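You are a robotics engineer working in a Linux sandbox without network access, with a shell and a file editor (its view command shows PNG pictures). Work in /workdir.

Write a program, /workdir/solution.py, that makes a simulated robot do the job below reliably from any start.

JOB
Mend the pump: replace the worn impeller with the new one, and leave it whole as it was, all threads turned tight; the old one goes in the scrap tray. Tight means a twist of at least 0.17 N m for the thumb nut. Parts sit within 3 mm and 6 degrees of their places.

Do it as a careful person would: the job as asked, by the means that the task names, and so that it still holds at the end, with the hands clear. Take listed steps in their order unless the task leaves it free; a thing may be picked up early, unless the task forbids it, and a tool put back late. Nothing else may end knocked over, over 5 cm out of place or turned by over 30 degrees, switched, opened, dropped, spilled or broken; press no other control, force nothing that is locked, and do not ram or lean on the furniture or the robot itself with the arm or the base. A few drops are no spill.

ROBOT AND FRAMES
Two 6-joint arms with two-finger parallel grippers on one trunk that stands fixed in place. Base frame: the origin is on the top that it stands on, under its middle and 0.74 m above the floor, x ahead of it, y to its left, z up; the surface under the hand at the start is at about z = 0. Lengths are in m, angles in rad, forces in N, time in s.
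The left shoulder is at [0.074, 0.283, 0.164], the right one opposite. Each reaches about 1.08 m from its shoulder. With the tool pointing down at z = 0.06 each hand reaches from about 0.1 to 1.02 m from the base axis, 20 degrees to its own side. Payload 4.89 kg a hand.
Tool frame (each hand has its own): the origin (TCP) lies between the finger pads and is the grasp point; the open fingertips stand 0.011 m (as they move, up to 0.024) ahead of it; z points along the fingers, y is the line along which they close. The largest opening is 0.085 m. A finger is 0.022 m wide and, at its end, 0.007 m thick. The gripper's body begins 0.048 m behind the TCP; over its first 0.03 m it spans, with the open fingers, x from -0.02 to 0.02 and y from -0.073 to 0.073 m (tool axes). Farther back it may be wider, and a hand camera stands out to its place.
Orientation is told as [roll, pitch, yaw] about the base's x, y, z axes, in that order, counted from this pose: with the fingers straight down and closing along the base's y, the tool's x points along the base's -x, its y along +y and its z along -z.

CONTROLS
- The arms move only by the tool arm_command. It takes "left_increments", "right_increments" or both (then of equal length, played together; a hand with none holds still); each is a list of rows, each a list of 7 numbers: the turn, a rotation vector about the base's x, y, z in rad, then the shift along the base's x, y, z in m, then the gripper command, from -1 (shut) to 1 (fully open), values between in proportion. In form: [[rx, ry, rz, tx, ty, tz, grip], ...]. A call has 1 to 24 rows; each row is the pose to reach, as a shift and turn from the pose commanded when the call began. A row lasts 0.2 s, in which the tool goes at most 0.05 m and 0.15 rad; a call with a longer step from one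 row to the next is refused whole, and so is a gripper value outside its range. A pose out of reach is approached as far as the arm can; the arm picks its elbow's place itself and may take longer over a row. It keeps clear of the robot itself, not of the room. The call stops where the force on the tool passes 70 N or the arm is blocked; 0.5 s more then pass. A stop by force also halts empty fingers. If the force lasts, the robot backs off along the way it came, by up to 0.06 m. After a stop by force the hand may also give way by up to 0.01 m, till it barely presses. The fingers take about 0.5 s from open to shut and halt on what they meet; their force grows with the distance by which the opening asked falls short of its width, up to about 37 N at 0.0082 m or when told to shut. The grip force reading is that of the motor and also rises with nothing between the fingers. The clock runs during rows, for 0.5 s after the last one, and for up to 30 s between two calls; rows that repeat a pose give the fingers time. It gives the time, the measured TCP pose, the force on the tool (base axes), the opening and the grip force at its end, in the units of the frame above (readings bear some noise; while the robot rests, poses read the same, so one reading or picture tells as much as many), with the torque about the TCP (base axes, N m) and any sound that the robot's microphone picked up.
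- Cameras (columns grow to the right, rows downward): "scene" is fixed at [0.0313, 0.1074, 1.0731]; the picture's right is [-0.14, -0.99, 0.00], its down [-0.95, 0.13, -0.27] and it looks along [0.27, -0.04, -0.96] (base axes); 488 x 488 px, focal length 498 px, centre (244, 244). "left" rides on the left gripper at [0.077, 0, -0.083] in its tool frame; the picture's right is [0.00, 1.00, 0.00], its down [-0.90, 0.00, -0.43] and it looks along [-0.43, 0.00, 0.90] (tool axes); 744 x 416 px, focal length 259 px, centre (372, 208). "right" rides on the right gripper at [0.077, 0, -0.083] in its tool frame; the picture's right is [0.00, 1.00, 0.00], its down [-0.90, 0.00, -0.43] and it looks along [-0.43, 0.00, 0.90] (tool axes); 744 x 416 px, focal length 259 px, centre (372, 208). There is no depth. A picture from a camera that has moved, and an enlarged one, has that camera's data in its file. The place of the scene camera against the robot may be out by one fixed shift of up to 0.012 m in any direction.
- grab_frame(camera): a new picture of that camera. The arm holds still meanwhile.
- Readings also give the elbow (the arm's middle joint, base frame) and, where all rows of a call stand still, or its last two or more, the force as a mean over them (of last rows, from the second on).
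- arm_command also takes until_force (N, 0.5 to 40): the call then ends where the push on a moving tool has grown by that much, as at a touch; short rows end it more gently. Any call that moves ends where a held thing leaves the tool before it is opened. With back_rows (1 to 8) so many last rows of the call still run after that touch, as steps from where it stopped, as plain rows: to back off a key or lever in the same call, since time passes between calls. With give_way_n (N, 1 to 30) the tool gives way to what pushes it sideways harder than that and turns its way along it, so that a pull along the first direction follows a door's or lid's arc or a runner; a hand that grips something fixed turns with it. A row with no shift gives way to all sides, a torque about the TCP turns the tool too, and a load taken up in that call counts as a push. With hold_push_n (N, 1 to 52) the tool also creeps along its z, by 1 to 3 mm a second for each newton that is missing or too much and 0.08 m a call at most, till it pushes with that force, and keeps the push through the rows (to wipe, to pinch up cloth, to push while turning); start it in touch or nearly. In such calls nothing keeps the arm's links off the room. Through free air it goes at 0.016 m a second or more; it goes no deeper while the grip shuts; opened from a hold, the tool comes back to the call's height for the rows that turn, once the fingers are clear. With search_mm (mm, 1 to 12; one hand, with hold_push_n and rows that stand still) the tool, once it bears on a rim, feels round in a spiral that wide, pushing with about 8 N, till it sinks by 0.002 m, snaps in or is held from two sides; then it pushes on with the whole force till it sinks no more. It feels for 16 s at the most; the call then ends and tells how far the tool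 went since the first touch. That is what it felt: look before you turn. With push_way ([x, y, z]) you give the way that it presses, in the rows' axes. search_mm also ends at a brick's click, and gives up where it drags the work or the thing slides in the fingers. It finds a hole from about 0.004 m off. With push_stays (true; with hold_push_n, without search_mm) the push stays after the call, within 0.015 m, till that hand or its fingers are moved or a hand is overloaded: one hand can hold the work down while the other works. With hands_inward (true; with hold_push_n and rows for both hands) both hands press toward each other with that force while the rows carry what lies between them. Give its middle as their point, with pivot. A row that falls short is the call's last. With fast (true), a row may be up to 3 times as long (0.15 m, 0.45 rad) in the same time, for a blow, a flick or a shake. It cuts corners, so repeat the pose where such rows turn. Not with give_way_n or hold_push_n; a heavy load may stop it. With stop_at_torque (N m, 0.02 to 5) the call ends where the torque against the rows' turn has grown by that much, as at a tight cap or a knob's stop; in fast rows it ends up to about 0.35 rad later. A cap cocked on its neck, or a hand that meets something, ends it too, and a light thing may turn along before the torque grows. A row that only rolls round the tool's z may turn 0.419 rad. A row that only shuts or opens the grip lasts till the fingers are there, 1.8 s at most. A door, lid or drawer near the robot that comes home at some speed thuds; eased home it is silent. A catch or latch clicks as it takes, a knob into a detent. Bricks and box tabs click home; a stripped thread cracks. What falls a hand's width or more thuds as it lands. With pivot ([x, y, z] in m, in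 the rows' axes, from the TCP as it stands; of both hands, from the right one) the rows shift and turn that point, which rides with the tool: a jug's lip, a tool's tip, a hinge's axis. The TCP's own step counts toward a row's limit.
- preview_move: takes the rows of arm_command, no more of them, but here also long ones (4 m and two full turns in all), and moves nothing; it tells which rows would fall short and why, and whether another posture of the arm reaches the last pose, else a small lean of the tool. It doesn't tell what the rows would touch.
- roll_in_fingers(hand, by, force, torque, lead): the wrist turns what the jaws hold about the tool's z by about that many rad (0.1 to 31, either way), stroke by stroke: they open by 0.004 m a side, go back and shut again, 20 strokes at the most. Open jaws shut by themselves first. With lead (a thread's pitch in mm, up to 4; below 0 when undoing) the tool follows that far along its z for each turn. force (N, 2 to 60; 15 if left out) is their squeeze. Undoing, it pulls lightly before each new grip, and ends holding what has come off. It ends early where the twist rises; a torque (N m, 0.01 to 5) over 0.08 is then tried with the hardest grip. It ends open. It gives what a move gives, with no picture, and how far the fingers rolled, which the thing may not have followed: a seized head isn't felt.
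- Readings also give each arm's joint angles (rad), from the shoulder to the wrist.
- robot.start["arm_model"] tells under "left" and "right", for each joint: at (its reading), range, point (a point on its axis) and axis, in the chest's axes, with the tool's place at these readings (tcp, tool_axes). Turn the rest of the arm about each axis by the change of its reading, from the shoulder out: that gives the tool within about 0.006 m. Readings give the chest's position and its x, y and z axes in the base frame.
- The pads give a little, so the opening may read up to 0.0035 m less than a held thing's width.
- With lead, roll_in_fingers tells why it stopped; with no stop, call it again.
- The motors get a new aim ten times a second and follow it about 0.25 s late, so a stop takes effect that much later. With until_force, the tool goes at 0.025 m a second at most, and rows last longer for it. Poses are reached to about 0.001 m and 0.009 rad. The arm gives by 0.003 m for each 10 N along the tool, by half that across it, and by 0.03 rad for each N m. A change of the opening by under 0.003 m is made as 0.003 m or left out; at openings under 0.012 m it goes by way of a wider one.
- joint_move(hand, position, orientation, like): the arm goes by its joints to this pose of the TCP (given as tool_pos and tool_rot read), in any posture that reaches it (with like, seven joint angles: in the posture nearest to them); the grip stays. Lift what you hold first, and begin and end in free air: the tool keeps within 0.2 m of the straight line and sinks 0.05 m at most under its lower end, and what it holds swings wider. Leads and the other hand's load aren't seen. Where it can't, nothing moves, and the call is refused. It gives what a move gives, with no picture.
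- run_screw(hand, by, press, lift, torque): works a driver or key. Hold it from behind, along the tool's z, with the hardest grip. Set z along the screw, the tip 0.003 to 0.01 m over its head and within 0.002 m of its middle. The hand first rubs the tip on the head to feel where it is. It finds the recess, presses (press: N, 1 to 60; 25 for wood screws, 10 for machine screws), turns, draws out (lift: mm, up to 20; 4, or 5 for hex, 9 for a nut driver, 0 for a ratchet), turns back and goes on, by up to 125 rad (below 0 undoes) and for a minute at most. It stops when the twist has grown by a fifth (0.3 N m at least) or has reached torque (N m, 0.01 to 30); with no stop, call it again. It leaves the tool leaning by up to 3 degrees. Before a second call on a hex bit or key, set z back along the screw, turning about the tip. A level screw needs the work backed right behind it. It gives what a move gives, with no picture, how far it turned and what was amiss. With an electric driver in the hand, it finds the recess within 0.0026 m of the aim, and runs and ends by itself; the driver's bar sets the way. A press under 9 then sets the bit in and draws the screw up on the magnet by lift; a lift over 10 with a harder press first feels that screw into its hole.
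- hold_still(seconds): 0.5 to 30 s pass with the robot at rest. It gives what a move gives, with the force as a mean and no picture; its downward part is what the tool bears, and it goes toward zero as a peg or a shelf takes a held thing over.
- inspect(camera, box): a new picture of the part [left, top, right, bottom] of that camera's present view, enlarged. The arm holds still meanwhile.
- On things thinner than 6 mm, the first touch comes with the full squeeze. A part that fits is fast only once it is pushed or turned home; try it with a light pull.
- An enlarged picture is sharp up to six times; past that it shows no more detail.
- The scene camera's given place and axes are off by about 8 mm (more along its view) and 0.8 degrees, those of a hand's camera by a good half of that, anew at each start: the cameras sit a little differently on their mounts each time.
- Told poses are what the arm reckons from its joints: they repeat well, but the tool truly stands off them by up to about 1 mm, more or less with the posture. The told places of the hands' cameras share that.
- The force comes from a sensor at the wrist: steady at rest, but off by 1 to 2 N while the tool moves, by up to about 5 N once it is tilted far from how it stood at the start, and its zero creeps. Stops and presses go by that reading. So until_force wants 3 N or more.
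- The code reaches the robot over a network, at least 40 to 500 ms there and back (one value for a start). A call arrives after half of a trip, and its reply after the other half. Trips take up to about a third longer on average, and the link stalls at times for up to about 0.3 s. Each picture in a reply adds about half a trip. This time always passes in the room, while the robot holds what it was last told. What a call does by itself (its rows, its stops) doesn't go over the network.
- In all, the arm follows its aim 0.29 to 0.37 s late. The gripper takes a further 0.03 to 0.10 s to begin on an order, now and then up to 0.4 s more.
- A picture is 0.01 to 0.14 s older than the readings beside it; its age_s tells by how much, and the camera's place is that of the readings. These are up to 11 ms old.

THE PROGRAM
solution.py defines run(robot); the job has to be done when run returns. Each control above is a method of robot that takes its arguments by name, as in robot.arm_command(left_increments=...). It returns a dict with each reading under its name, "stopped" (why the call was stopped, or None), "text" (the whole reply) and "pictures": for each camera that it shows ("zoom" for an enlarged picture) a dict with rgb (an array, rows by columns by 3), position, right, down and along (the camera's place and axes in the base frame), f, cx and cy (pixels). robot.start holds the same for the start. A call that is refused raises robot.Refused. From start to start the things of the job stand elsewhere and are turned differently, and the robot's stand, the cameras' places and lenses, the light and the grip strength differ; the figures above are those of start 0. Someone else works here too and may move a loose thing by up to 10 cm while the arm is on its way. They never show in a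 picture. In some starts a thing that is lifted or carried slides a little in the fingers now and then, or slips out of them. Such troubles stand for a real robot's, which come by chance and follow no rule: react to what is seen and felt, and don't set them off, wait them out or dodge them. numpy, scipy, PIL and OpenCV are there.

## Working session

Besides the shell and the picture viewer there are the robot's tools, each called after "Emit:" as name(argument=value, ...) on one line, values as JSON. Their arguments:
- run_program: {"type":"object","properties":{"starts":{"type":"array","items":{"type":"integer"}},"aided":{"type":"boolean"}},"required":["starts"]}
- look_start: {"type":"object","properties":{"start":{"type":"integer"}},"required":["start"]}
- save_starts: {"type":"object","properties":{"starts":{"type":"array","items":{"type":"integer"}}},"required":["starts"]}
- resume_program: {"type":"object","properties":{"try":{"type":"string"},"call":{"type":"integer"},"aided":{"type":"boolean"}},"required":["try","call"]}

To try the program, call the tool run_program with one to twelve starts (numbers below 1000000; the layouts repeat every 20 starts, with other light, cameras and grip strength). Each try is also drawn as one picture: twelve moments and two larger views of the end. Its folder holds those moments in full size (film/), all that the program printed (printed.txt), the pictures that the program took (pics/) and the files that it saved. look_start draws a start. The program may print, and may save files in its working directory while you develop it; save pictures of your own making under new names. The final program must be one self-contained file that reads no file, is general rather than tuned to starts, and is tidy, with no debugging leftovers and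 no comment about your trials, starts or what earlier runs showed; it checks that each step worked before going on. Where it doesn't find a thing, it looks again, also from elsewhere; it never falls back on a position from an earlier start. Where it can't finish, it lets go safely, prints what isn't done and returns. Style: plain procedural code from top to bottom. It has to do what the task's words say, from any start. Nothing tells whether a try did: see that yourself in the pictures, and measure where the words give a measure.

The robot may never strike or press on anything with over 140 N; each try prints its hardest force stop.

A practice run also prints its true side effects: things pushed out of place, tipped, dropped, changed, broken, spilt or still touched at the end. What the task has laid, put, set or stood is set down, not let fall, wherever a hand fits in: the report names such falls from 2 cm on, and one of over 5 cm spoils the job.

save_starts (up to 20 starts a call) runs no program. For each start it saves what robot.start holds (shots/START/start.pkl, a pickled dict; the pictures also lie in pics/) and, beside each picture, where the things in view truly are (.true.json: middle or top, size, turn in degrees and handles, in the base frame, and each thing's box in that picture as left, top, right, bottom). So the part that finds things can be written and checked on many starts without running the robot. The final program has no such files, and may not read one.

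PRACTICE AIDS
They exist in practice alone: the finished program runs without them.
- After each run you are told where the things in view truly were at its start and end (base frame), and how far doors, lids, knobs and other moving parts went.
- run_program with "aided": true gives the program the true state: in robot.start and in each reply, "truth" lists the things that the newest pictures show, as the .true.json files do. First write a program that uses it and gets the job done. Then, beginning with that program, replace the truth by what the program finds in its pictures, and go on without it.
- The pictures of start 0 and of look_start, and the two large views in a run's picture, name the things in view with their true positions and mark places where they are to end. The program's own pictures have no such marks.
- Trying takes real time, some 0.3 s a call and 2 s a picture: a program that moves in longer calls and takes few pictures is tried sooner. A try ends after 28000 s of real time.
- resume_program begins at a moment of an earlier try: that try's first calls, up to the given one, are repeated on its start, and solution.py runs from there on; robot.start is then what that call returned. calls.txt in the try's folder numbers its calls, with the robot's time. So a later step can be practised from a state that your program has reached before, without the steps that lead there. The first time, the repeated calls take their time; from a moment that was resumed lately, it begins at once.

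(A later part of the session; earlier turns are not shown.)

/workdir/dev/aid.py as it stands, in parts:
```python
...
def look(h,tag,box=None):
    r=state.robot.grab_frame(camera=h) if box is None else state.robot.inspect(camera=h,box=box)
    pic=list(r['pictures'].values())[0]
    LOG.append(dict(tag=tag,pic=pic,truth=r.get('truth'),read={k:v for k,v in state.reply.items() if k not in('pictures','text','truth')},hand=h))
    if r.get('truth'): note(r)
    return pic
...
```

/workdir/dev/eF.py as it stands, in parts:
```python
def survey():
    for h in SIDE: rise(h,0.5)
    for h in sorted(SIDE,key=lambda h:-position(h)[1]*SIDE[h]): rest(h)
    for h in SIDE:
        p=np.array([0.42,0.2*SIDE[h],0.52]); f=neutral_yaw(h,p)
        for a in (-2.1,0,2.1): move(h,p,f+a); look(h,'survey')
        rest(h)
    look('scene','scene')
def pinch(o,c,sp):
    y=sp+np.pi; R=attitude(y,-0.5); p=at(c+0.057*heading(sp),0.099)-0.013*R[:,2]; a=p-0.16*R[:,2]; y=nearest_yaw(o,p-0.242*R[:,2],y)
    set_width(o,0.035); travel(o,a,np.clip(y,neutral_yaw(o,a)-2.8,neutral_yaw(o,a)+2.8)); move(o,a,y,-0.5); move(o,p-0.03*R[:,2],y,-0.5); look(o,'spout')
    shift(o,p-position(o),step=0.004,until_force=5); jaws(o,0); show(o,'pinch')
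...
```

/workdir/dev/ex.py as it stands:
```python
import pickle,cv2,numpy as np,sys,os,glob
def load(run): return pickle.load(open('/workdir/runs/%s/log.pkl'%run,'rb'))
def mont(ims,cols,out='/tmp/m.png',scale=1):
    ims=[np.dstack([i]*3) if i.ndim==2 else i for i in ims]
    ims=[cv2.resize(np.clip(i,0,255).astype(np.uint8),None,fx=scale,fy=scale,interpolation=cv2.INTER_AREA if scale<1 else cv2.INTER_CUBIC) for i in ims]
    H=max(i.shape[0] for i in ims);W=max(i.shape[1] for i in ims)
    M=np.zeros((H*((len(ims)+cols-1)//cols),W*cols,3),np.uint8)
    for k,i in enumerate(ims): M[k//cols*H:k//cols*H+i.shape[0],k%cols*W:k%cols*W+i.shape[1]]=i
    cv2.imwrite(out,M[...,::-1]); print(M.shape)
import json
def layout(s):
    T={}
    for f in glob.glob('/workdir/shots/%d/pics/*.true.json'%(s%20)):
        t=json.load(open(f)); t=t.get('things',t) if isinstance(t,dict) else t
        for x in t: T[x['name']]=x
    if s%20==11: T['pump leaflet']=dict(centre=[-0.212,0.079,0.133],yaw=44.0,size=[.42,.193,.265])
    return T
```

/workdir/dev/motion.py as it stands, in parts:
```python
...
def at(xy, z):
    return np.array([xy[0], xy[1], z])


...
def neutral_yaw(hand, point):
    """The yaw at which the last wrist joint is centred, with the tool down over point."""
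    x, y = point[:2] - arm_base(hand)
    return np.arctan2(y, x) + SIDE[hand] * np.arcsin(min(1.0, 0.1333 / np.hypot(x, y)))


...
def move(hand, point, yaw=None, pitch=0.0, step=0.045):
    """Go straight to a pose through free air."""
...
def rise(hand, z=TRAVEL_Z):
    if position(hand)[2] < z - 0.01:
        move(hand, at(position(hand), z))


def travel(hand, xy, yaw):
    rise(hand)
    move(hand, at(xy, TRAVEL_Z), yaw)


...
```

```bash
cd /workdir/dev; python -c "
from ex import *
L=load('014_start5'); print([(l['tag'],l['hand']) for l in L])
mont([l['pic']['rgb'] for l in L if l['tag']=='survey'],2)
print(L[0]['truth']); print(L[0]['pic'].keys())
"; cat eG.py | head -40
```

```text
[('survey', 'left'), ('survey', 'left'), ('survey', 'left'), ('survey', 'right'), ('survey', 'right'), ('survey', 'right'), ('scene', 'scene'), ('strainer', 'right'), ('strainer', 'right'), ('strainer', 'right'), ('strainer', 'right'), ('spout', 'left'), ('carry', 'right'), ('strainer_parked', 'right'), ('cal', 'right'), ('cal', 'right'), ('cal', 'right'), ('cal', 'right'), ('cal', 'right'), ('cal', 'right'), ('cal', 'right'), ('cal', 'right'), ('nuts', 'right'), ('over_nut', 'right'), ('check', 'right'), ('nuts', 'right'), ('over_nut', 'right'), ('check', 'right'), ('nut_held', 'right'), ('check', 'right'), ('check', 'right'), ('check', 'right'), ('check', 'right'), ('check', 'right'), ('check', 'right')]
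(1248, 1488, 3)
[{'name': 'roof cooler pump', 'centre': [0.34, 0.043, 0.083], 'size': [0.108, 0.121, 0.166], 'yaw': -67.0, 'tilt': 0, 'foot_top_z': [0.0, 0.166]}, {'name': 'new impeller', 'centre': [0.328, 0.219, 0.021], 'size': [0.044, 0.042, 0.024], 'yaw': 6.0, 'tilt': 0, 'foot_top_z': [0.009, 0.033]}, {'name': 'pump cover', 'centre': [0.334, 0.041, 0.159], 'size': [0.09, 0.056, 0.018], 'yaw': -67.0, 'tilt': 0, 'foot_top_z': [0.15, 0.168]}, {'name': 'thumb nut', 'centre': [0.32, 0.074, 0.167], 'size': [0.023, 0.023, 0.026], 'yaw': -67.0, 'tilt': 0, 'foot_top_z': [0.154, 0.18]}, {'name': 'thumb nut', 'centre': [0.348, 0.008, 0.167], 'size': [0.023, 0.023, 0.026], 'yaw': -67.0, 'tilt': 0, 'foot_top_z': [0.154, 0.18]}, {'name': 'pump strainer', 'centre': [0.334, 0.041, 0.167], 'size': [0.106, 0.106, 0.072], 'yaw': -67.0, 'tilt': 0, 'foot_top_z': [0.131, 0.203]}, {'name': 'scrap', 'top': [0.306, -0.23, 0.004], 'size': [0.144, 0.114], 'yaw': -108.0}]
dict_keys(['position', 'right', 'down', 'along', 'f', 'cx', 'cy', 'age_s', 'rgb'])
def job(robot):
    h='left'; show(h,'g'); pt(h,'roof cooler pump','thumb nut'); look(h,'z',[292,170,452,330])
    for i in range(7):
        roll(h,0.8,0.00089/7); show(h,'s'); pt(h,'roof cooler pump','thumb nut')
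```

View /tmp/m.png

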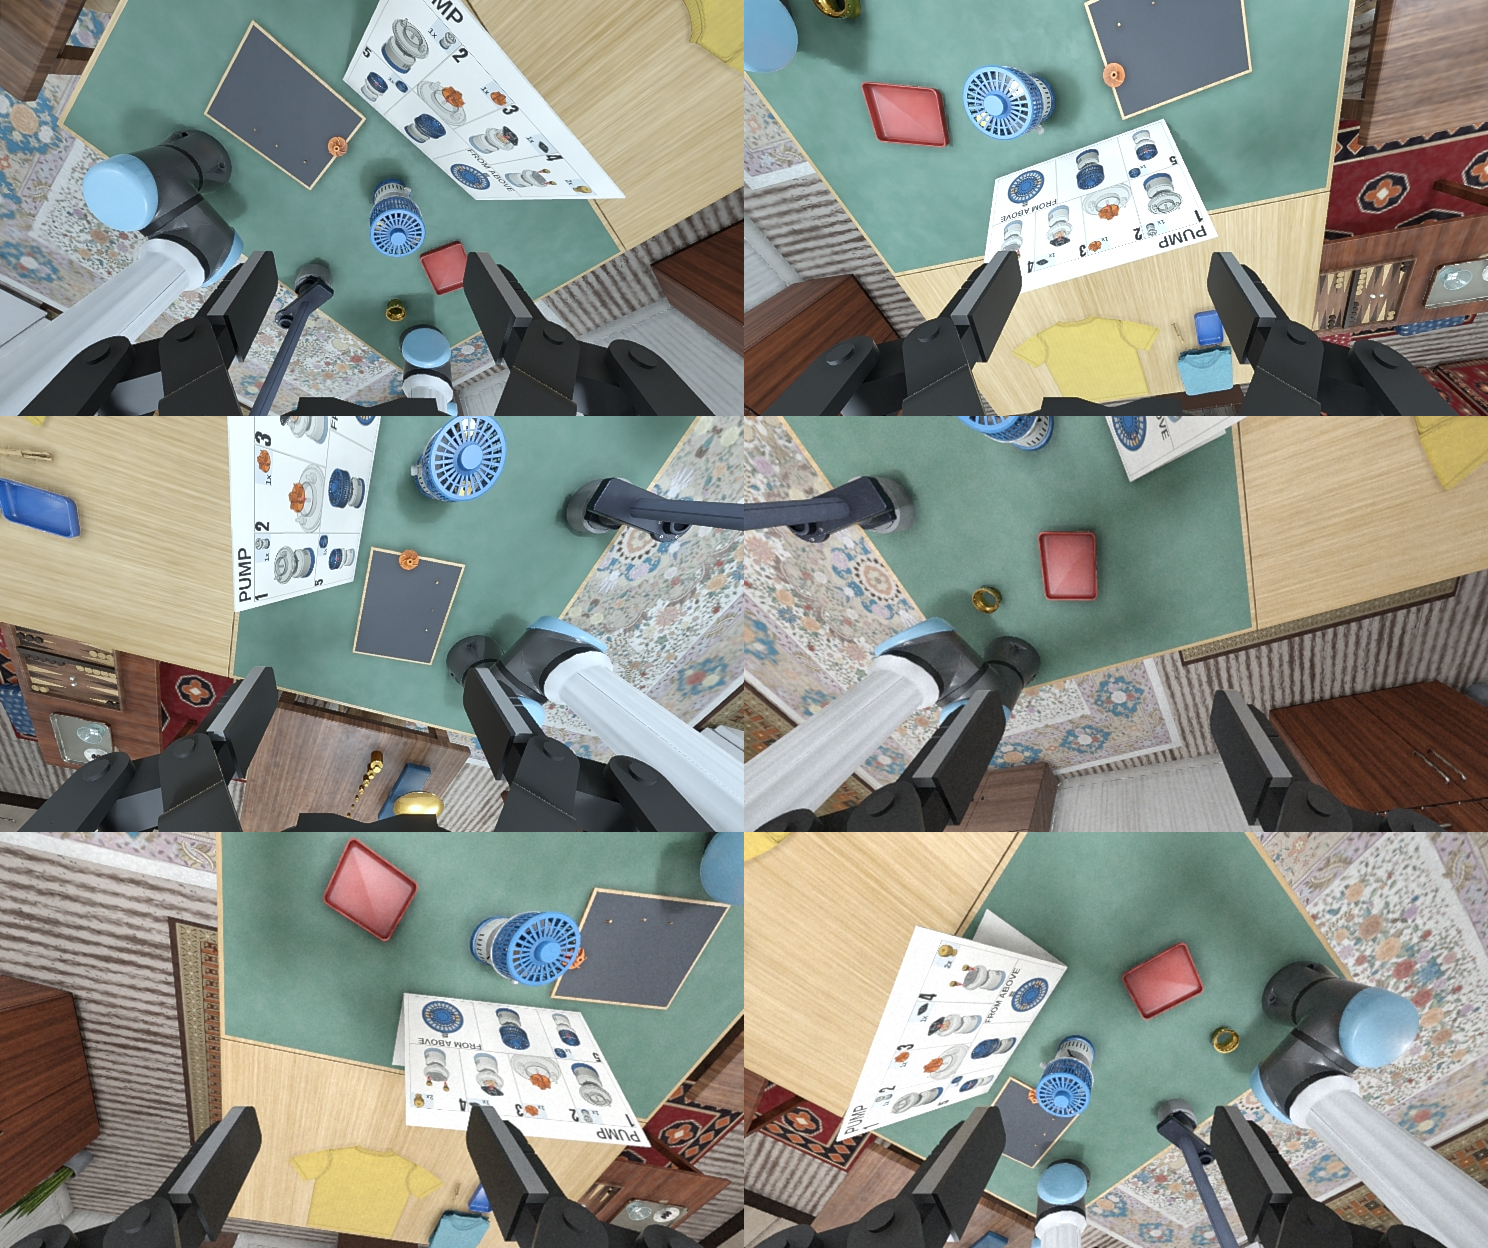

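```bash
cd /workdir/dev; python -c "
from ex import *
L=load('014_start5')
I=[l['pic']['rgb'] for l in L if l['tag'] in('strainer','spout','strainer_parked')]+[l['pic']['rgb'] for l in L if l['tag'] in('cal',)][::3]+[l['pic']['rgb'] for l in L if l['tag'] in('over_nut','nut_held')]
mont(I,3,scale=0.85)
L=load('012_start5'); print([(l['tag'],l['hand']) for l in L])
mont([l['pic']['rgb'] for l in L if l['tag'] in ('cover','cover_held','cover_parked','nut_parked','worn','bare','tray','new','new_held','new_in')][:15],3,out='/tmp/m2.png',scale=0.85)
"
```

```text
(1416, 1896, 3)
[('survey', 'right'), ('survey', 'right'), ('scene', 'scene'), ('spout', 'left'), ('pulled', 'scene'), ('strainer_parked', 'right'), ('cal', 'right'), ('cal', 'right'), ('cal', 'right'), ('cal', 'right'), ('cal', 'right'), ('cal', 'right'), ('nuts', 'right'), ('over_nut', 'right'), ('nut_held', 'right'), ('nut_parked', 'right'), ('nuts', 'right'), ('over_nut', 'right'), ('nut_held', 'right'), ('nut_parked', 'right'), ('cover', 'right'), ('cover', 'right'), ('cover_held', 'right'), ('cover_parked', 'right'), ('worn', 'right'), ('worn', 'right'), ('worn_held', 'right'), ('tray', 'right'), ('bare', 'right'), ('bare', 'right'), ('bare_side', 'right'), ('new', 'right'), ('new_held', 'right'), ('new_held', 'right'), ('new_in', 'right'), ('new_in', 'right')]
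(1770, 1896, 3)
```

View /tmp/m.png

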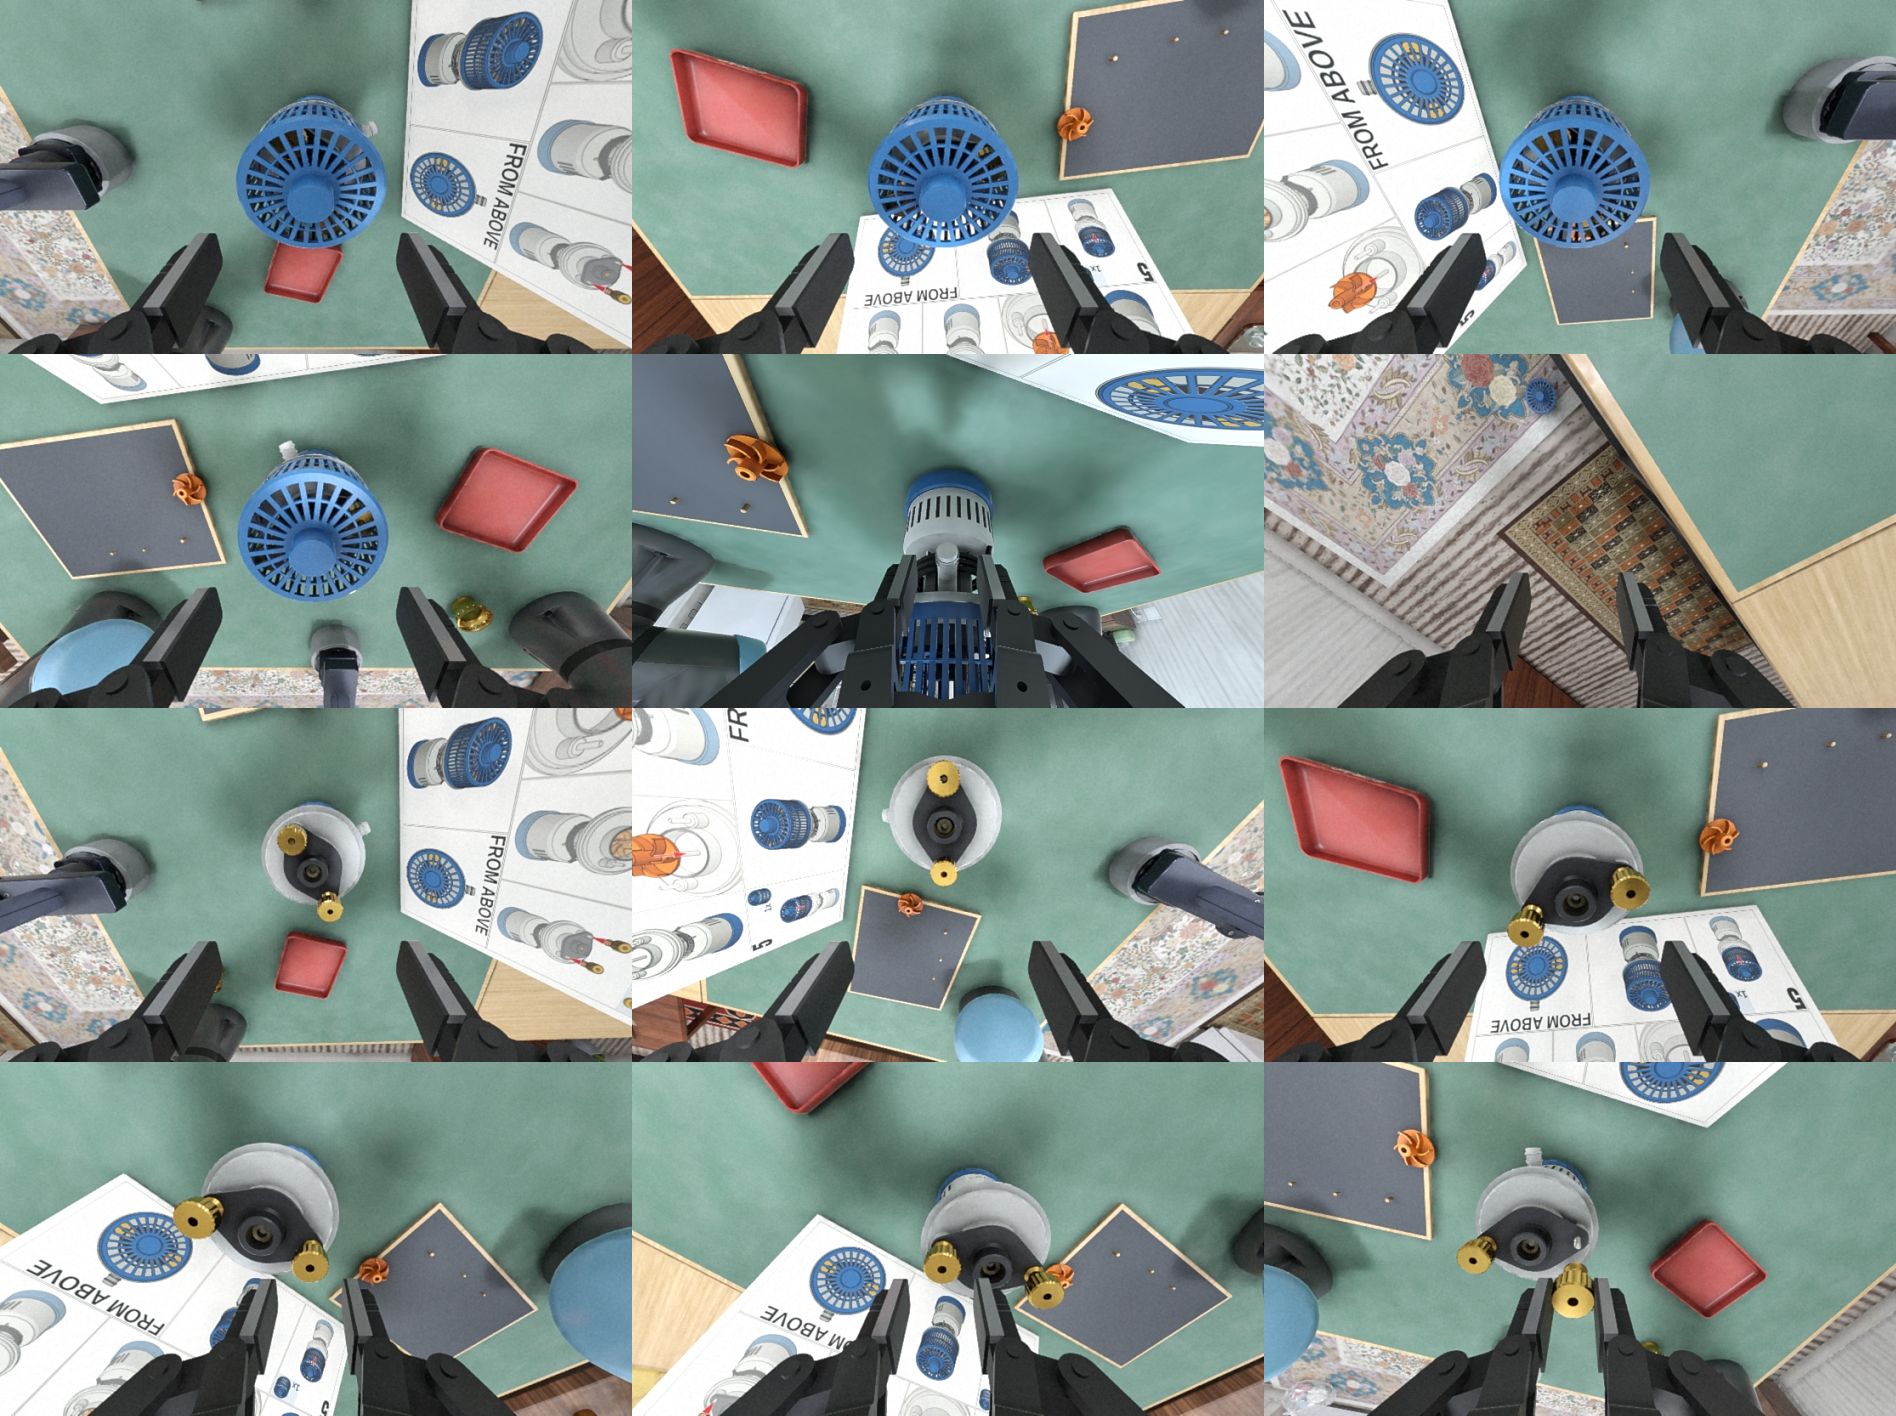

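View /tmp/m2.png

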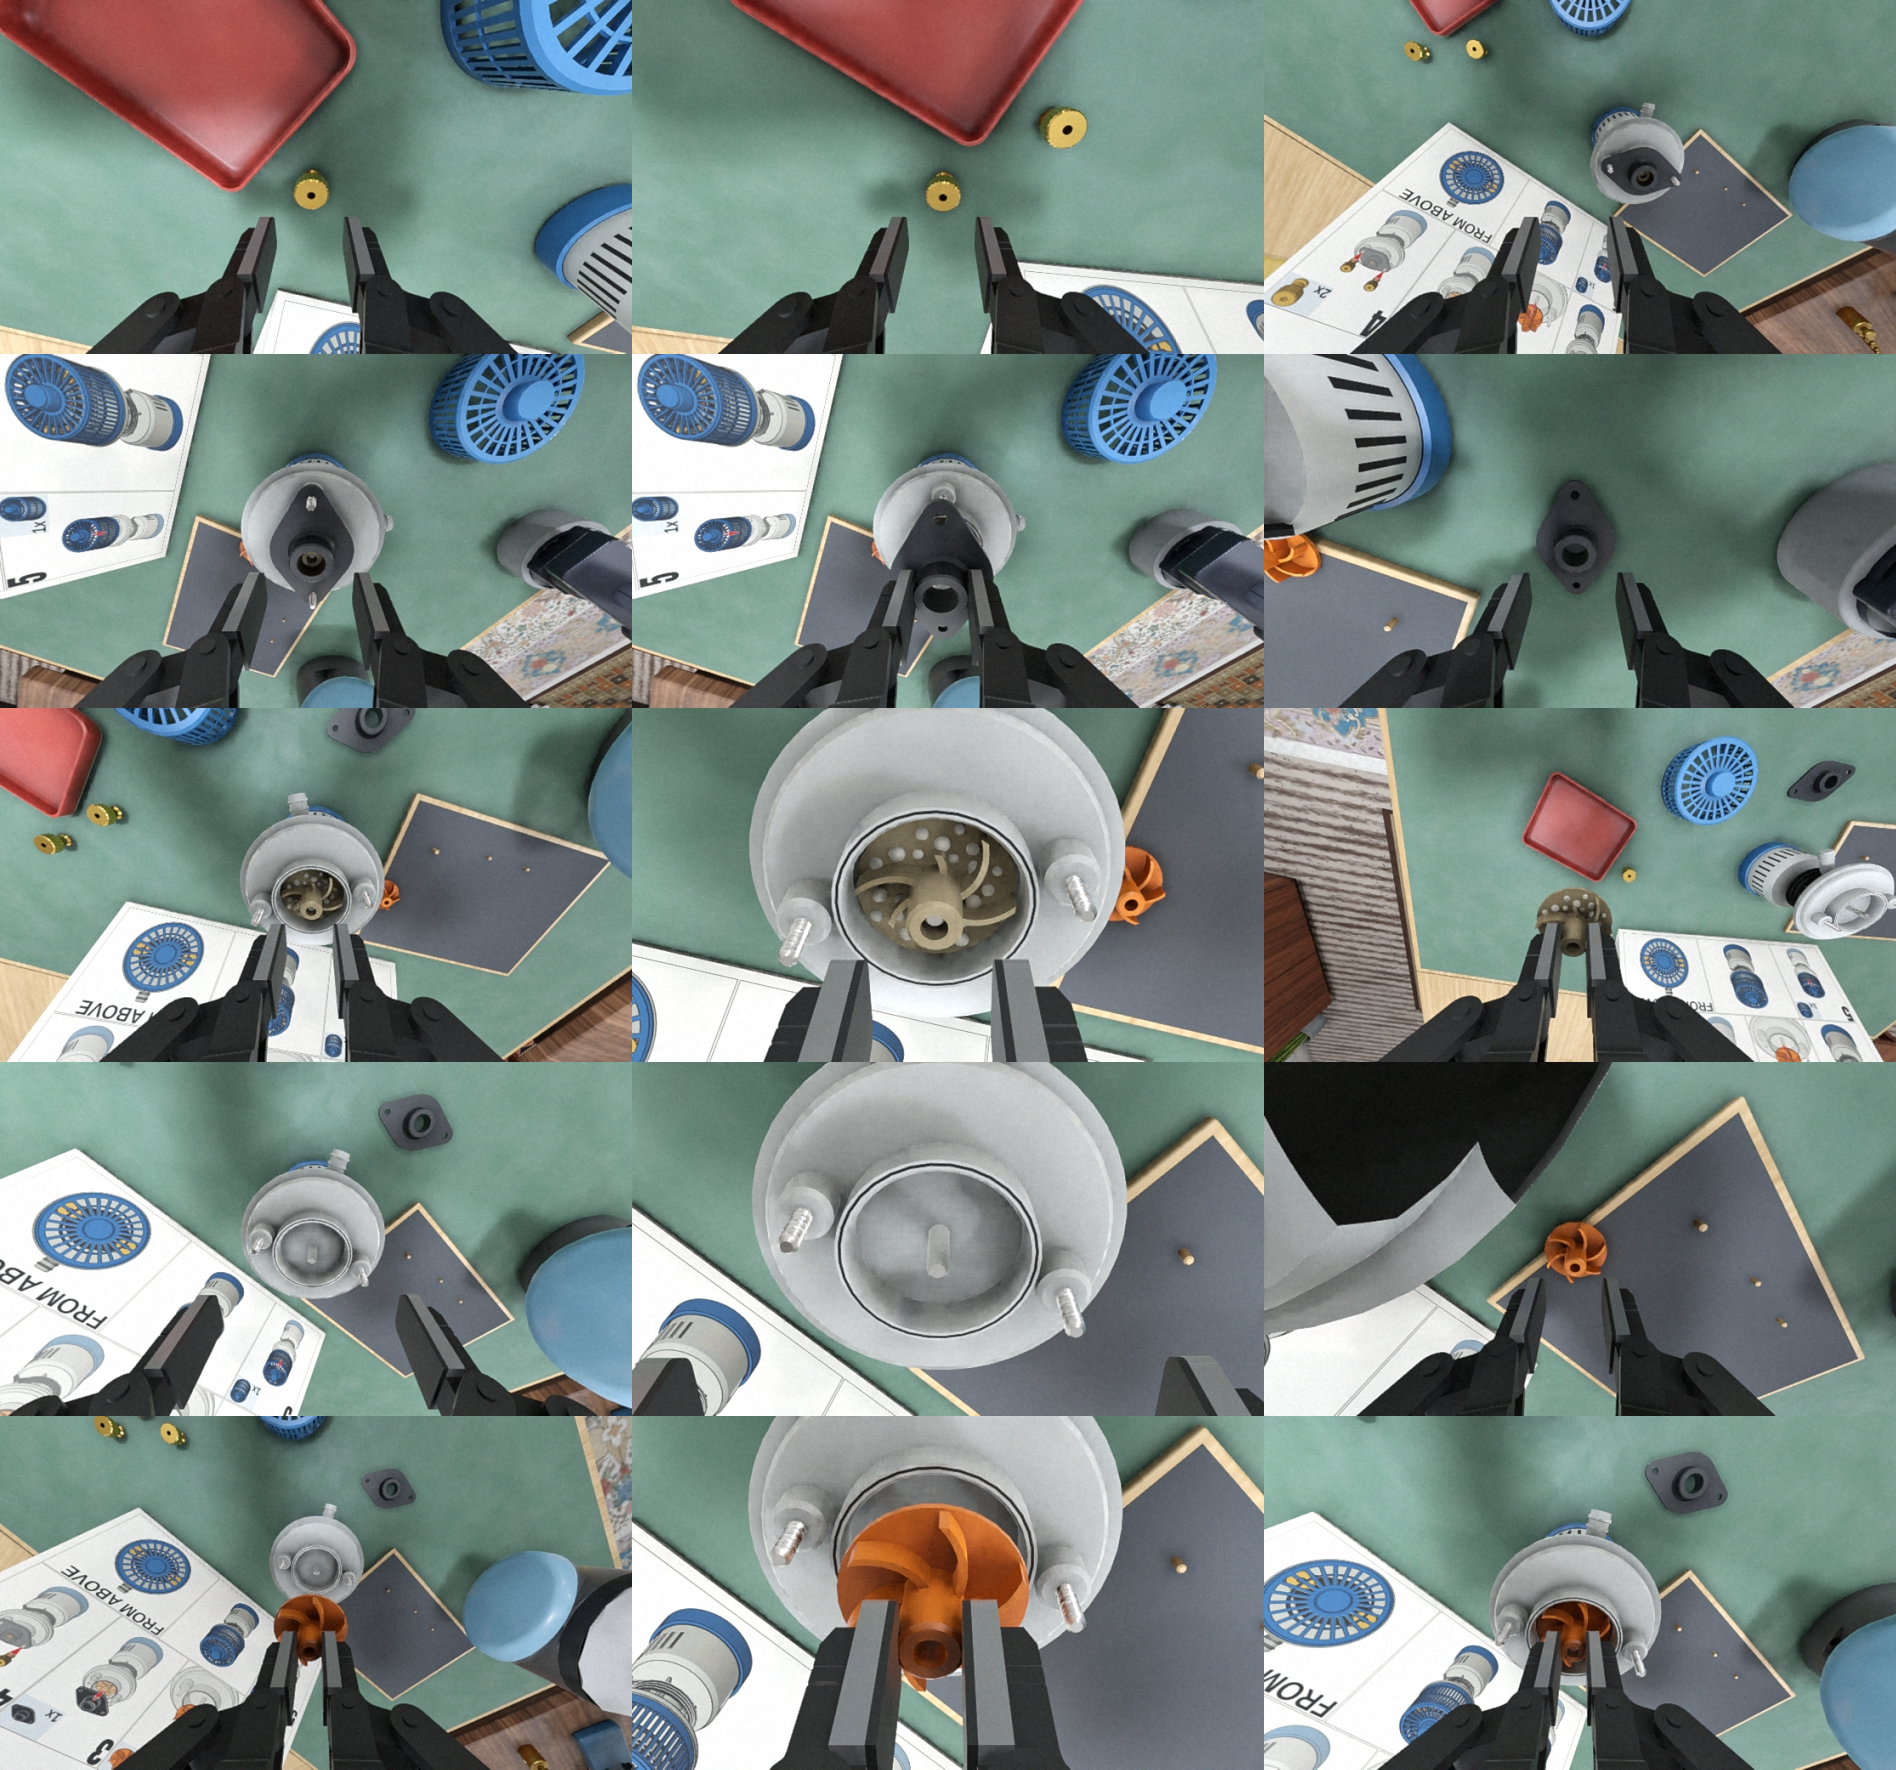

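```bash
cd /workdir; python - <<'E'
src=open('dev/eF.py').read()
head=src[:src.index('def pinch')]
open('dev/eH.py','w').write(head+'''
def job(robot):
    survey()
    if 'pump strainer' not in T: return
    c=C('pump strainer')[:2]; h='left' if c[1]>0 else 'right'; f=neutral_yaw(h,c)
    travel(h,c+[0.004,-0.003],f-2.36)
    for a in (-2.36,-0.79,0.79,2.36): move(h,at(c+[0.004,-0.003],0.26),f+a); look(h,'strainer')
    rise(h)
''')
E
cat dev/motion.py dev/aid.py dev/eH.py > solution.py
cd dev; python - <<'E'
from ex import *
from scipy.spatial.transform import Rotation as Ro
D=np.diag([-1.,1,-1])
L=load('014_start5')
for l in L:
    h=l['hand']
    if h!='right': continue
    R=Ro.from_euler('xyz',l['read'][h+'_tool_rot']).as_matrix()@D; p=np.array(l['read'][h+'_tool_pos']); P=l['pic']
    C=np.array([P['right'],P['down'],P['along']]).T
    print(l['tag'],np.round(R.T@(P['position']-p)*1000,2),np.round(Ro.from_matrix(R.T@C).as_euler('xyz')*1000,1),P['f'],P['cx'],P['cy'],P['position'])
E
```

```text
survey [ 77.39   1.09 -83.5 ] [-4.4310e+02 -9.0000e-01  1.5708e+03] 259.4 372.0 208.0 [ 0.4442 -0.1256  0.6029]
survey [ 7.578e+01  2.000e-02 -8.327e+01] [-4.4570e+02  5.0000e-01  1.5718e+03] 259.4 372.0 208.0 [ 0.3467 -0.2169  0.6036]
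survey [ 77.48  -0.79 -83.27] [-4.4460e+02 -1.0000e+00  1.5722e+03] 259.4 372.0 208.0 [ 0.4738 -0.2556  0.6038]
strainer [ 77.     0.69 -83.1 ] [-4.450e+02  8.000e-01  1.572e+03] 259.4 372.0 208.0 [0.3354 0.1179 0.3334]
strainer [ 7.605e+01 -4.000e-02 -8.317e+01] [-4.4560e+02  7.0000e-01  1.5718e+03] 259.4 372.0 208.0 [0.259  0.0414 0.3336]
strainer [ 76.54  -0.88 -83.16] [-4.4490e+02 -6.0000e-01  1.5725e+03] 259.4 372.0 208.0 [ 0.3353 -0.0359  0.3326]
strainer [ 77.7   -0.29 -83.1 ] [-4.4370e+02  6.0000e-01  1.5713e+03] 259.4 372.0 208.0 [0.4113 0.042  0.3329]
carry [ 75.93   0.82 -83.2 ] [-4.4510e+02 -3.0000e-01  1.5718e+03] 259.4 372.0 208.0 [ 0.4413 -0.5523  0.4429]
strainer_parked [ 76.16   0.75 -83.25] [-4.4450e+02  7.0000e-01  1.5705e+03] 259.4 372.0 208.0 [ 0.4407 -0.552   0.2086]
cal [ 77.34   1.11 -82.95] [-4.4560e+02  2.0000e-01  1.5722e+03] 259.4 372.0 208.0 [0.3395 0.1179 0.363 ]
cal [ 76.38   1.02 -82.98] [-4.454e+02  3.000e-01  1.572e+03] 259.4 372.0 208.0 [0.2403 0.1169 0.3631]
cal [ 75.94  -0.27 -83.02] [-4.4400e+02 -9.0000e-01  1.5726e+03] 259.4 372.0 208.0 [ 0.3093 -0.0411  0.3631]
cal [ 77.19  -0.81 -82.93] [-4.4560e+02 -4.0000e-01  1.5726e+03] 259.4 372.0 208.0 [0.3491 0.0065 0.3627]
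cal [ 78.12  -0.21 -83.16] [-4.4400e+02  8.0000e-01  1.5718e+03] 259.4 372.0 208.0 [0.4128 0.0447 0.3086]
cal [ 76.62  -1.05 -83.18] [-4.4500e+02 -2.0000e-01  1.5706e+03] 259.4 372.0 208.0 [ 0.3055 -0.0058  0.308 ]
cal [ 75.78   0.39 -83.55] [-4.4480e+02 -6.0000e-01  1.5718e+03] 259.4 372.0 208.0 [0.2585 0.0423 0.3082]
cal [ 77.46   1.13 -83.14] [-4.4580e+02 -3.0000e-01  1.5716e+03] 259.4 372.0 208.0 [0.3061 0.0897 0.3088]
nuts [ 77.56   1.03 -83.14] [-4.461e+02 -4.000e-01  1.571e+03] 259.4 372.0 208.0 [0.306  0.0898 0.3088]
over_nut [ 75.91  -0.47 -82.85] [-4.4580e+02  7.0000e-01  1.5723e+03] 259.4 372.0 208.0 [0.2699 0.0179 0.3082]
check [ 76.58  -1.04 -83.11] [-4.4470e+02 -1.0000e+00  1.5714e+03] 259.4 372.0 208.0 [ 3.352e-01 -3.000e-04  2.712e-01]
nuts [ 76.8   -0.88 -83.2 ] [-4.4500e+02 -6.0000e-01  1.5712e+03] 259.4 372.0 208.0 [ 0.337  -0.0023  0.3148]
over_nut [ 75.93  -0.22 -83.17] [-4.4520e+02 -2.0000e-01  1.5708e+03] 259.4 372.0 208.0 [ 0.2908 -0.0418  0.308 ]
check [ 76.53  -1.06 -83.14] [-4.455e+02 -7.000e-01  1.572e+03] 259.4 372.0 208.0 [ 0.3546 -0.0682  0.277 ]
nut_held [ 7.778e+01  2.000e-02 -8.312e+01] [-4.4360e+02  1.0000e-01  1.5721e+03] 259.4 372.0 208.0 [0.4197 0.0367 0.3237]
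check [ 7.787e+01  6.000e-02 -8.312e+01] [-443.5   -0.  1572.1] 259.4 372.0 208.0 [0.4198 0.0367 0.3237]
check [ 77.58   0.11 -83.32] [-4.4350e+02 -8.0000e-01  1.5703e+03] 259.4 372.0 208.0 [0.4211 0.0354 0.284 ]
check [ 7.770e+01  1.000e-02 -8.348e+01] [-4.4480e+02 -2.0000e-01  1.5723e+03] 259.4 372.0 208.0 [0.4205 0.0354 0.2845]
check [ 78.25  -0.   -83.04] [-4.4530e+02 -7.0000e-01  1.5721e+03] 259.4 372.0 208.0 [0.4213 0.035  0.2834]
check [ 76.29   0.77 -83.  ] [-4.4530e+02  1.2000e+00  1.5706e+03] 259.4 372.0 208.0 [0.2804 0.0398 0.2801]
check [ 76.72  -1.17 -83.07] [-4.4530e+02 -2.0000e-01  1.5717e+03] 259.4 372.0 208.0 [ 0.3617 -0.0683  0.2689]
```

Emit:
run_program(starts=[20,21,22,23,24,25,26,27,28,29], aided=true)

```text
start 20: the program ran to its end; ended at 65 s after 30 calls; force stops 0; side effects: none; picture: runs/017_start20/film.png
truly, at the start (base frame, m): roof cooler pump middle [0.213, 0.062, 0.083], turned -113.0 degrees; new impeller middle [0.296, 0.264, 0.021], turned -8.0 degrees; pump cover middle [0.207, 0.064, 0.159], turned -113.0 degrees; thumb nut middle [0.221, 0.098, 0.167], turned -113.0 degrees; thumb nut middle [0.194, 0.031, 0.167], turned -113.0 degrees; pump strainer middle [0.207, 0.064, 0.167], turned -113.0 degrees; scrap top [0.257, -0.187, 0.004], turned -104.0 degrees; pump leaflet middle [0.577, 0.187, 0.133], turned -91.0 degrees; scrap tray middle [0.257, -0.187, 0.011], turned -104.0 degrees
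truly, at the end (base frame, m): roof cooler pump middle [0.213, 0.062, 0.083], turned -113.0 degrees; new impeller middle [0.296, 0.264, 0.021], turned -8.0 degrees; pump cover middle [0.207, 0.064, 0.159], turned -113.0 degrees; thumb nut middle [0.221, 0.098, 0.167], turned -113.0 degrees; thumb nut middle [0.194, 0.031, 0.167], turned -113.0 degrees; pump strainer middle [0.207, 0.064, 0.167], turned -113.0 degrees; scrap top [0.257, -0.187, 0.004], turned -104.0 degrees; scrap tray middle [0.257, -0.187, 0.011], turned -104.0 degrees; teapot crown middle [0.1, -0.19, 0.018], turned -84.0 degrees
.
.
.

start 21: the program ran to its end; ended at 58 s after 29 calls; force stops 0; side effects: none; picture: runs/017_start21/film.png
truly, at the start (base frame, m): roof cooler pump middle [0.22, -0.001, 0.083], turned -98.0 degrees; new impeller middle [0.177, 0.205, 0.017], turned -149.0 degrees; pump cover middle [0.214, -0.001, 0.159], turned -98.0 degrees; thumb nut middle [0.219, 0.035, 0.167], turned -98.0 degrees; thumb nut middle [0.209, -0.036, 0.167], turned -98.0 degrees; pump strainer middle [0.214, -0.001, 0.167], turned -98.0 degrees; scrap top [0.334, -0.204, 0.004], turned -121.0 degrees; pump leaflet middle [0.559, 0.003, 0.133], turned -84.0 degrees
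truly, at the end (base frame, m): roof cooler pump middle [0.22, -0.001, 0.083], turned -98.0 degrees; new impeller middle [0.177, 0.205, 0.017], turned -149.0 degrees; pump cover middle [0.214, -0.001, 0.159], turned -98.0 degrees; thumb nut middle [0.219, 0.035, 0.167], turned -98.0 degrees; thumb nut middle [0.209, -0.036, 0.167], turned -98.0 degrees; pump strainer middle [0.214, -0.001, 0.167], turned -98.0 degrees; scrap top [0.334, -0.204, 0.004], turned -121.0 degrees; scrap tray middle [0.334, -0.204, 0.011], turned -121.0 degrees; teapot crown middle [0.1, -0.24, 0.018], turned -84.0 degrees; pump leaflet middle [0.559, 0.003, 0.133], turned -84.0 degrees
.
.
.

start 22: the program ran to its end; ended at 73 s after 30 calls; force stops 0; side effects: none; picture: runs/017_start22/film.png
truly, at the start (base frame, m): roof cooler pump middle [0.148, 0.085, 0.083], turned -124.0 degrees; new impeller middle [0.268, 0.343, 0.021], turned 88.0 degrees; pump cover middle [0.142, 0.089, 0.159], turned -124.0 degrees; thumb nut middle [0.163, 0.119, 0.167], turned -124.0 degrees; thumb nut middle [0.122, 0.059, 0.167], turned -124.0 degrees; pump strainer middle [0.142, 0.089, 0.167], turned -124.0 degrees; scrap top [0.348, -0.221, 0.004], turned -89.0 degrees; pump leaflet middle [0.559, 0.145, 0.133], turned -85.0 degrees; scrap tray middle [0.348, -0.221, 0.011], turned -89.0 degrees
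truly, at the end (base frame, m): roof cooler pump middle [0.148, 0.085, 0.083], turned -124.0 degrees; new impeller middle [0.268, 0.343, 0.021], turned 88.0 degrees; pump cover middle [0.142, 0.089, 0.159], turned -124.0 degrees; thumb nut middle [0.163, 0.119, 0.167], turned -124.0 degrees; thumb nut middle [0.122, 0.059, 0.167], turned -124.0 degrees; pump strainer middle [0.142, 0.089, 0.167], turned -124.0 degrees; scrap top [0.348, -0.221, 0.004], turned -89.0 degrees
.
.
.

start 23: the program ran to its end; ended at 58 s after 29 calls; force stops 0; side effects: none; picture: runs/017_start23/film.png
truly, at the start (base frame, m): roof cooler pump middle [0.578, -0.114, 0.083], turned 170.0 degrees; new impeller middle [0.567, -0.377, 0.021], turned -67.0 degrees; pump cover middle [0.579, -0.107, 0.159], turned 170.0 degrees; thumb nut middle [0.614, -0.113, 0.167], turned 170.0 degrees; thumb nut middle [0.543, -0.101, 0.167], turned 170.0 degrees; pump strainer middle [0.579, -0.107, 0.167], turned 170.0 degrees; scrap top [0.513, 0.175, 0.004], turned 110.0 degrees; pump leaflet middle [0.305, -0.125, 0.133], turned 93.0 degrees; scrap tray middle [0.513, 0.175, 0.011], turned 110.0 degrees; spares board middle [0.572, -0.404, 0.01], turned 109.0 degrees
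truly, at the end (base frame, m): roof cooler pump middle [0.578, -0.114, 0.083], turned 170.0 degrees; new impeller middle [0.567, -0.377, 0.021], turned -67.0 degrees; pump cover middle [0.579, -0.107, 0.159], turned 170.0 degrees; thumb nut middle [0.614, -0.113, 0.167], turned 170.0 degrees; thumb nut middle [0.543, -0.101, 0.167], turned 170.0 degrees; pump strainer middle [0.579, -0.107, 0.167], turned 170.0 degrees; scrap top [0.513, 0.175, 0.004], turned 110.0 degrees; pump leaflet middle [0.305, -0.125, 0.133], turned 93.0 degrees
.
.
.

start 24: the program ran to its end; ended at 67 s after 30 calls; force stops 0; side effects: none; picture: runs/017_start24/film.png
truly, at the start (base frame, m): roof cooler pump middle [0.204, 0.083, 0.083], turned -88.0 degrees; new impeller middle [0.276, 0.347, 0.021], turned 109.0 degrees; pump cover middle [0.197, 0.083, 0.159], turned -88.0 degrees; thumb nut middle [0.196, 0.119, 0.167], turned -88.0 degrees; thumb nut middle [0.198, 0.047, 0.167], turned -88.0 degrees; pump strainer middle [0.197, 0.083, 0.167], turned -88.0 degrees; scrap top [0.31, -0.196, 0.004], turned -94.0 degrees; pump leaflet middle [0.564, 0.049, 0.133], turned -89.0 degrees; scrap tray middle [0.31, -0.196, 0.011], turned -94.0 degrees
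truly, at the end (base frame, m): roof cooler pump middle [0.204, 0.083, 0.083], turned -88.0 degrees; new impeller middle [0.276, 0.347, 0.021], turned 109.0 degrees; pump cover middle [0.197, 0.083, 0.159], turned -88.0 degrees; thumb nut middle [0.196, 0.119, 0.167], turned -88.0 degrees; thumb nut middle [0.198, 0.047, 0.167], turned -88.0 degrees; pump strainer middle [0.197, 0.083, 0.167], turned -88.0 degrees; scrap top [0.31, -0.196, 0.004], turned -94.0 degrees
.
.
.

start 25: the program ran to its end; ended at 67 s after 30 calls; force stops 0; side effects: none; picture: runs/017_start25/film.png
truly, at the start (base frame, m): roof cooler pump middle [0.34, 0.043, 0.083], turned -67.0 degrees; new impeller middle [0.328, 0.219, 0.021], turned 6.0 degrees; pump cover middle [0.334, 0.041, 0.159], turned -67.0 degrees; thumb nut middle [0.32, 0.074, 0.167], turned -67.0 degrees; pump strainer middle [0.334, 0.041, 0.167], turned -67.0 degrees; scrap top [0.306, -0.23, 0.004], turned -108.0 degrees; pump leaflet middle [0.554, 0.109, 0.133], turned -83.0 degrees; spares board middle [0.292, 0.344, 0.01], turned -83.0 degrees
truly, at the end (base frame, m): roof cooler pump middle [0.34, 0.043, 0.083], turned -67.0 degrees; new impeller middle [0.328, 0.219, 0.021], turned 6.0 degrees; pump cover middle [0.334, 0.041, 0.159], turned -67.0 degrees; thumb nut middle [0.32, 0.074, 0.167], turned -67.0 degrees; thumb nut middle [0.348, 0.008, 0.167], turned -67.0 degrees; pump strainer middle [0.334, 0.041, 0.167], turned -67.0 degrees; scrap top [0.306, -0.23, 0.004], turned -108.0 degrees; pump leaflet middle [0.554, 0.109, 0.133], turned -83.0 degrees; scrap tray middle [0.306, -0.23, 0.011], turned -108.0 degrees
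.
.
.

start 26: the program ran to its end; ended at 66 s after 30 calls; force stops 0; side effects: none; picture: runs/017_start26/film.png
truly, at the start (base frame, m): roof cooler pump middle [0.336, 0.056, 0.083], turned -132.0 degrees; new impeller middle [0.335, 0.263, 0.021], turned -171.0 degrees; pump cover middle [0.331, 0.06, 0.159], turned -132.0 degrees; thumb nut middle [0.355, 0.087, 0.167], turned -132.0 degrees; thumb nut middle [0.307, 0.034, 0.167], turned -132.0 degrees; pump strainer middle [0.331, 0.06, 0.167], turned -132.0 degrees; scrap top [0.279, -0.224, 0.004], turned -103.0 degrees; pump leaflet middle [0.557, 0.082, 0.133], turned -90.0 degrees; scrap tray middle [0.279, -0.224, 0.011], turned -103.0 degrees
truly, at the end (base frame, m): roof cooler pump middle [0.336, 0.056, 0.083], turned -132.0 degrees; new impeller middle [0.335, 0.263, 0.021], turned -171.0 degrees; pump cover middle [0.331, 0.06, 0.159], turned -132.0 degrees; thumb nut middle [0.355, 0.087, 0.167], turned -132.0 degrees; thumb nut middle [0.307, 0.034, 0.167], turned -132.0 degrees; pump strainer middle [0.331, 0.06, 0.167], turned -132.0 degrees; scrap top [0.279, -0.224, 0.004], turned -103.0 degrees; pump leaflet middle [0.557, 0.082, 0.133], turned -90.0 degrees
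.
.
.

start 27: the program ran to its end; ended at 61 s after 30 calls; force stops 0; side effects: none; picture: runs/017_start27/film.png
truly, at the start (base frame, m): roof cooler pump middle [0.19, 0.012, 0.083], turned -151.0 degrees; new impeller middle [0.195, 0.192, 0.018], turned -96.0 degrees; pump cover middle [0.187, 0.017, 0.159], turned -151.0 degrees; thumb nut middle [0.219, 0.035, 0.167], turned -151.0 degrees; thumb nut middle [0.156, 0.0, 0.167], turned -151.0 degrees; pump strainer middle [0.187, 0.017, 0.167], turned -151.0 degrees; scrap top [0.291, -0.216, 0.004], turned -77.0 degrees; pump leaflet middle [0.576, 0.099, 0.133], turned -88.0 degrees
truly, at the end (base frame, m): roof cooler pump middle [0.19, 0.012, 0.083], turned -151.0 degrees; new impeller middle [0.195, 0.192, 0.018], turned -96.0 degrees; pump cover middle [0.187, 0.017, 0.159], turned -151.0 degrees; thumb nut middle [0.219, 0.035, 0.167], turned -151.0 degrees; thumb nut middle [0.156, 0.0, 0.167], turned -151.0 degrees; pump strainer middle [0.187, 0.017, 0.167], turned -151.0 degrees; scrap top [0.291, -0.216, 0.004], turned -77.0 degrees; teapot crown middle [0.1, -0.24, 0.018], turned -84.0 degrees; scrap tray middle [0.291, -0.216, 0.011], turned -77.0 degrees
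.
.
.

start 28: the program ran to its end; ended at 59 s after 29 calls; force stops 0; side effects: none; picture: runs/017_start28/film.png
truly, at the start (base frame, m): roof cooler pump middle [0.689, -0.036, 0.083], turned 25.0 degrees; new impeller middle [0.523, -0.19, 0.02], turned -61.0 degrees; pump cover middle [0.691, -0.042, 0.159], turned 25.0 degrees; thumb nut middle [0.659, -0.057, 0.167], turned 25.0 degrees; thumb nut middle [0.724, -0.027, 0.167], turned 25.0 degrees; pump strainer middle [0.691, -0.042, 0.167], turned 25.0 degrees; scrap top [0.524, 0.207, 0.004], turned 122.0 degrees; scrap tray middle [0.524, 0.207, 0.011], turned 122.0 degrees; spares board middle [0.553, -0.333, 0.01], turned 96.0 degrees; pump leaflet middle [0.277, 0.01, 0.133], turned 93.0 degrees; teapot crown middle [0.75, 0.29, 0.018], turned 95.0 degrees
truly, at the end (base frame, m): roof cooler pump middle [0.689, -0.036, 0.083], turned 25.0 degrees; new impeller middle [0.523, -0.19, 0.02], turned -61.0 degrees; pump cover middle [0.691, -0.042, 0.159], turned 25.0 degrees; thumb nut middle [0.659, -0.057, 0.167], turned 25.0 degrees; thumb nut middle [0.724, -0.027, 0.167], turned 25.0 degrees; pump strainer middle [0.691, -0.042, 0.167], turned 25.0 degrees; scrap top [0.524, 0.207, 0.004], turned 122.0 degrees
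.
.
.

start 29: the program ran to its end; ended at 59 s after 29 calls; force stops 0; side effects: none; picture: runs/017_start29/film.png
truly, at the start (base frame, m): roof cooler pump middle [0.654, -0.066, 0.083], turned 140.0 degrees; new impeller middle [0.633, -0.328, 0.021], turned -134.0 degrees; pump cover middle [0.658, -0.061, 0.159], turned 140.0 degrees; thumb nut middle [0.686, -0.085, 0.167], turned 140.0 degrees; thumb nut middle [0.631, -0.038, 0.167], turned 140.0 degrees; pump strainer middle [0.658, -0.061, 0.167], turned 140.0 degrees; scrap top [0.505, 0.17, 0.004], turned 56.0 degrees; spares board middle [0.548, -0.388, 0.01], turned 85.0 degrees; teapot crown middle [0.75, 0.19, 0.018], turned 95.0 degrees; scrap tray middle [0.505, 0.17, 0.011], turned 56.0 degrees; pump leaflet middle [0.284, -0.028, 0.133], turned 90.0 degrees
truly, at the end (base frame, m): roof cooler pump middle [0.654, -0.066, 0.083], turned 140.0 degrees; new impeller middle [0.633, -0.328, 0.021], turned -134.0 degrees; pump cover middle [0.658, -0.061, 0.159], turned 140.0 degrees; thumb nut middle [0.686, -0.085, 0.167], turned 140.0 degrees; thumb nut middle [0.631, -0.038, 0.167], turned 140.0 degrees; pump strainer middle [0.658, -0.061, 0.167], turned 140.0 degrees; scrap top [0.505, 0.17, 0.004], turned 56.0 degrees; teapot crown middle [0.75, 0.19, 0.018], turned 95.0 degrees
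.
.
.
```

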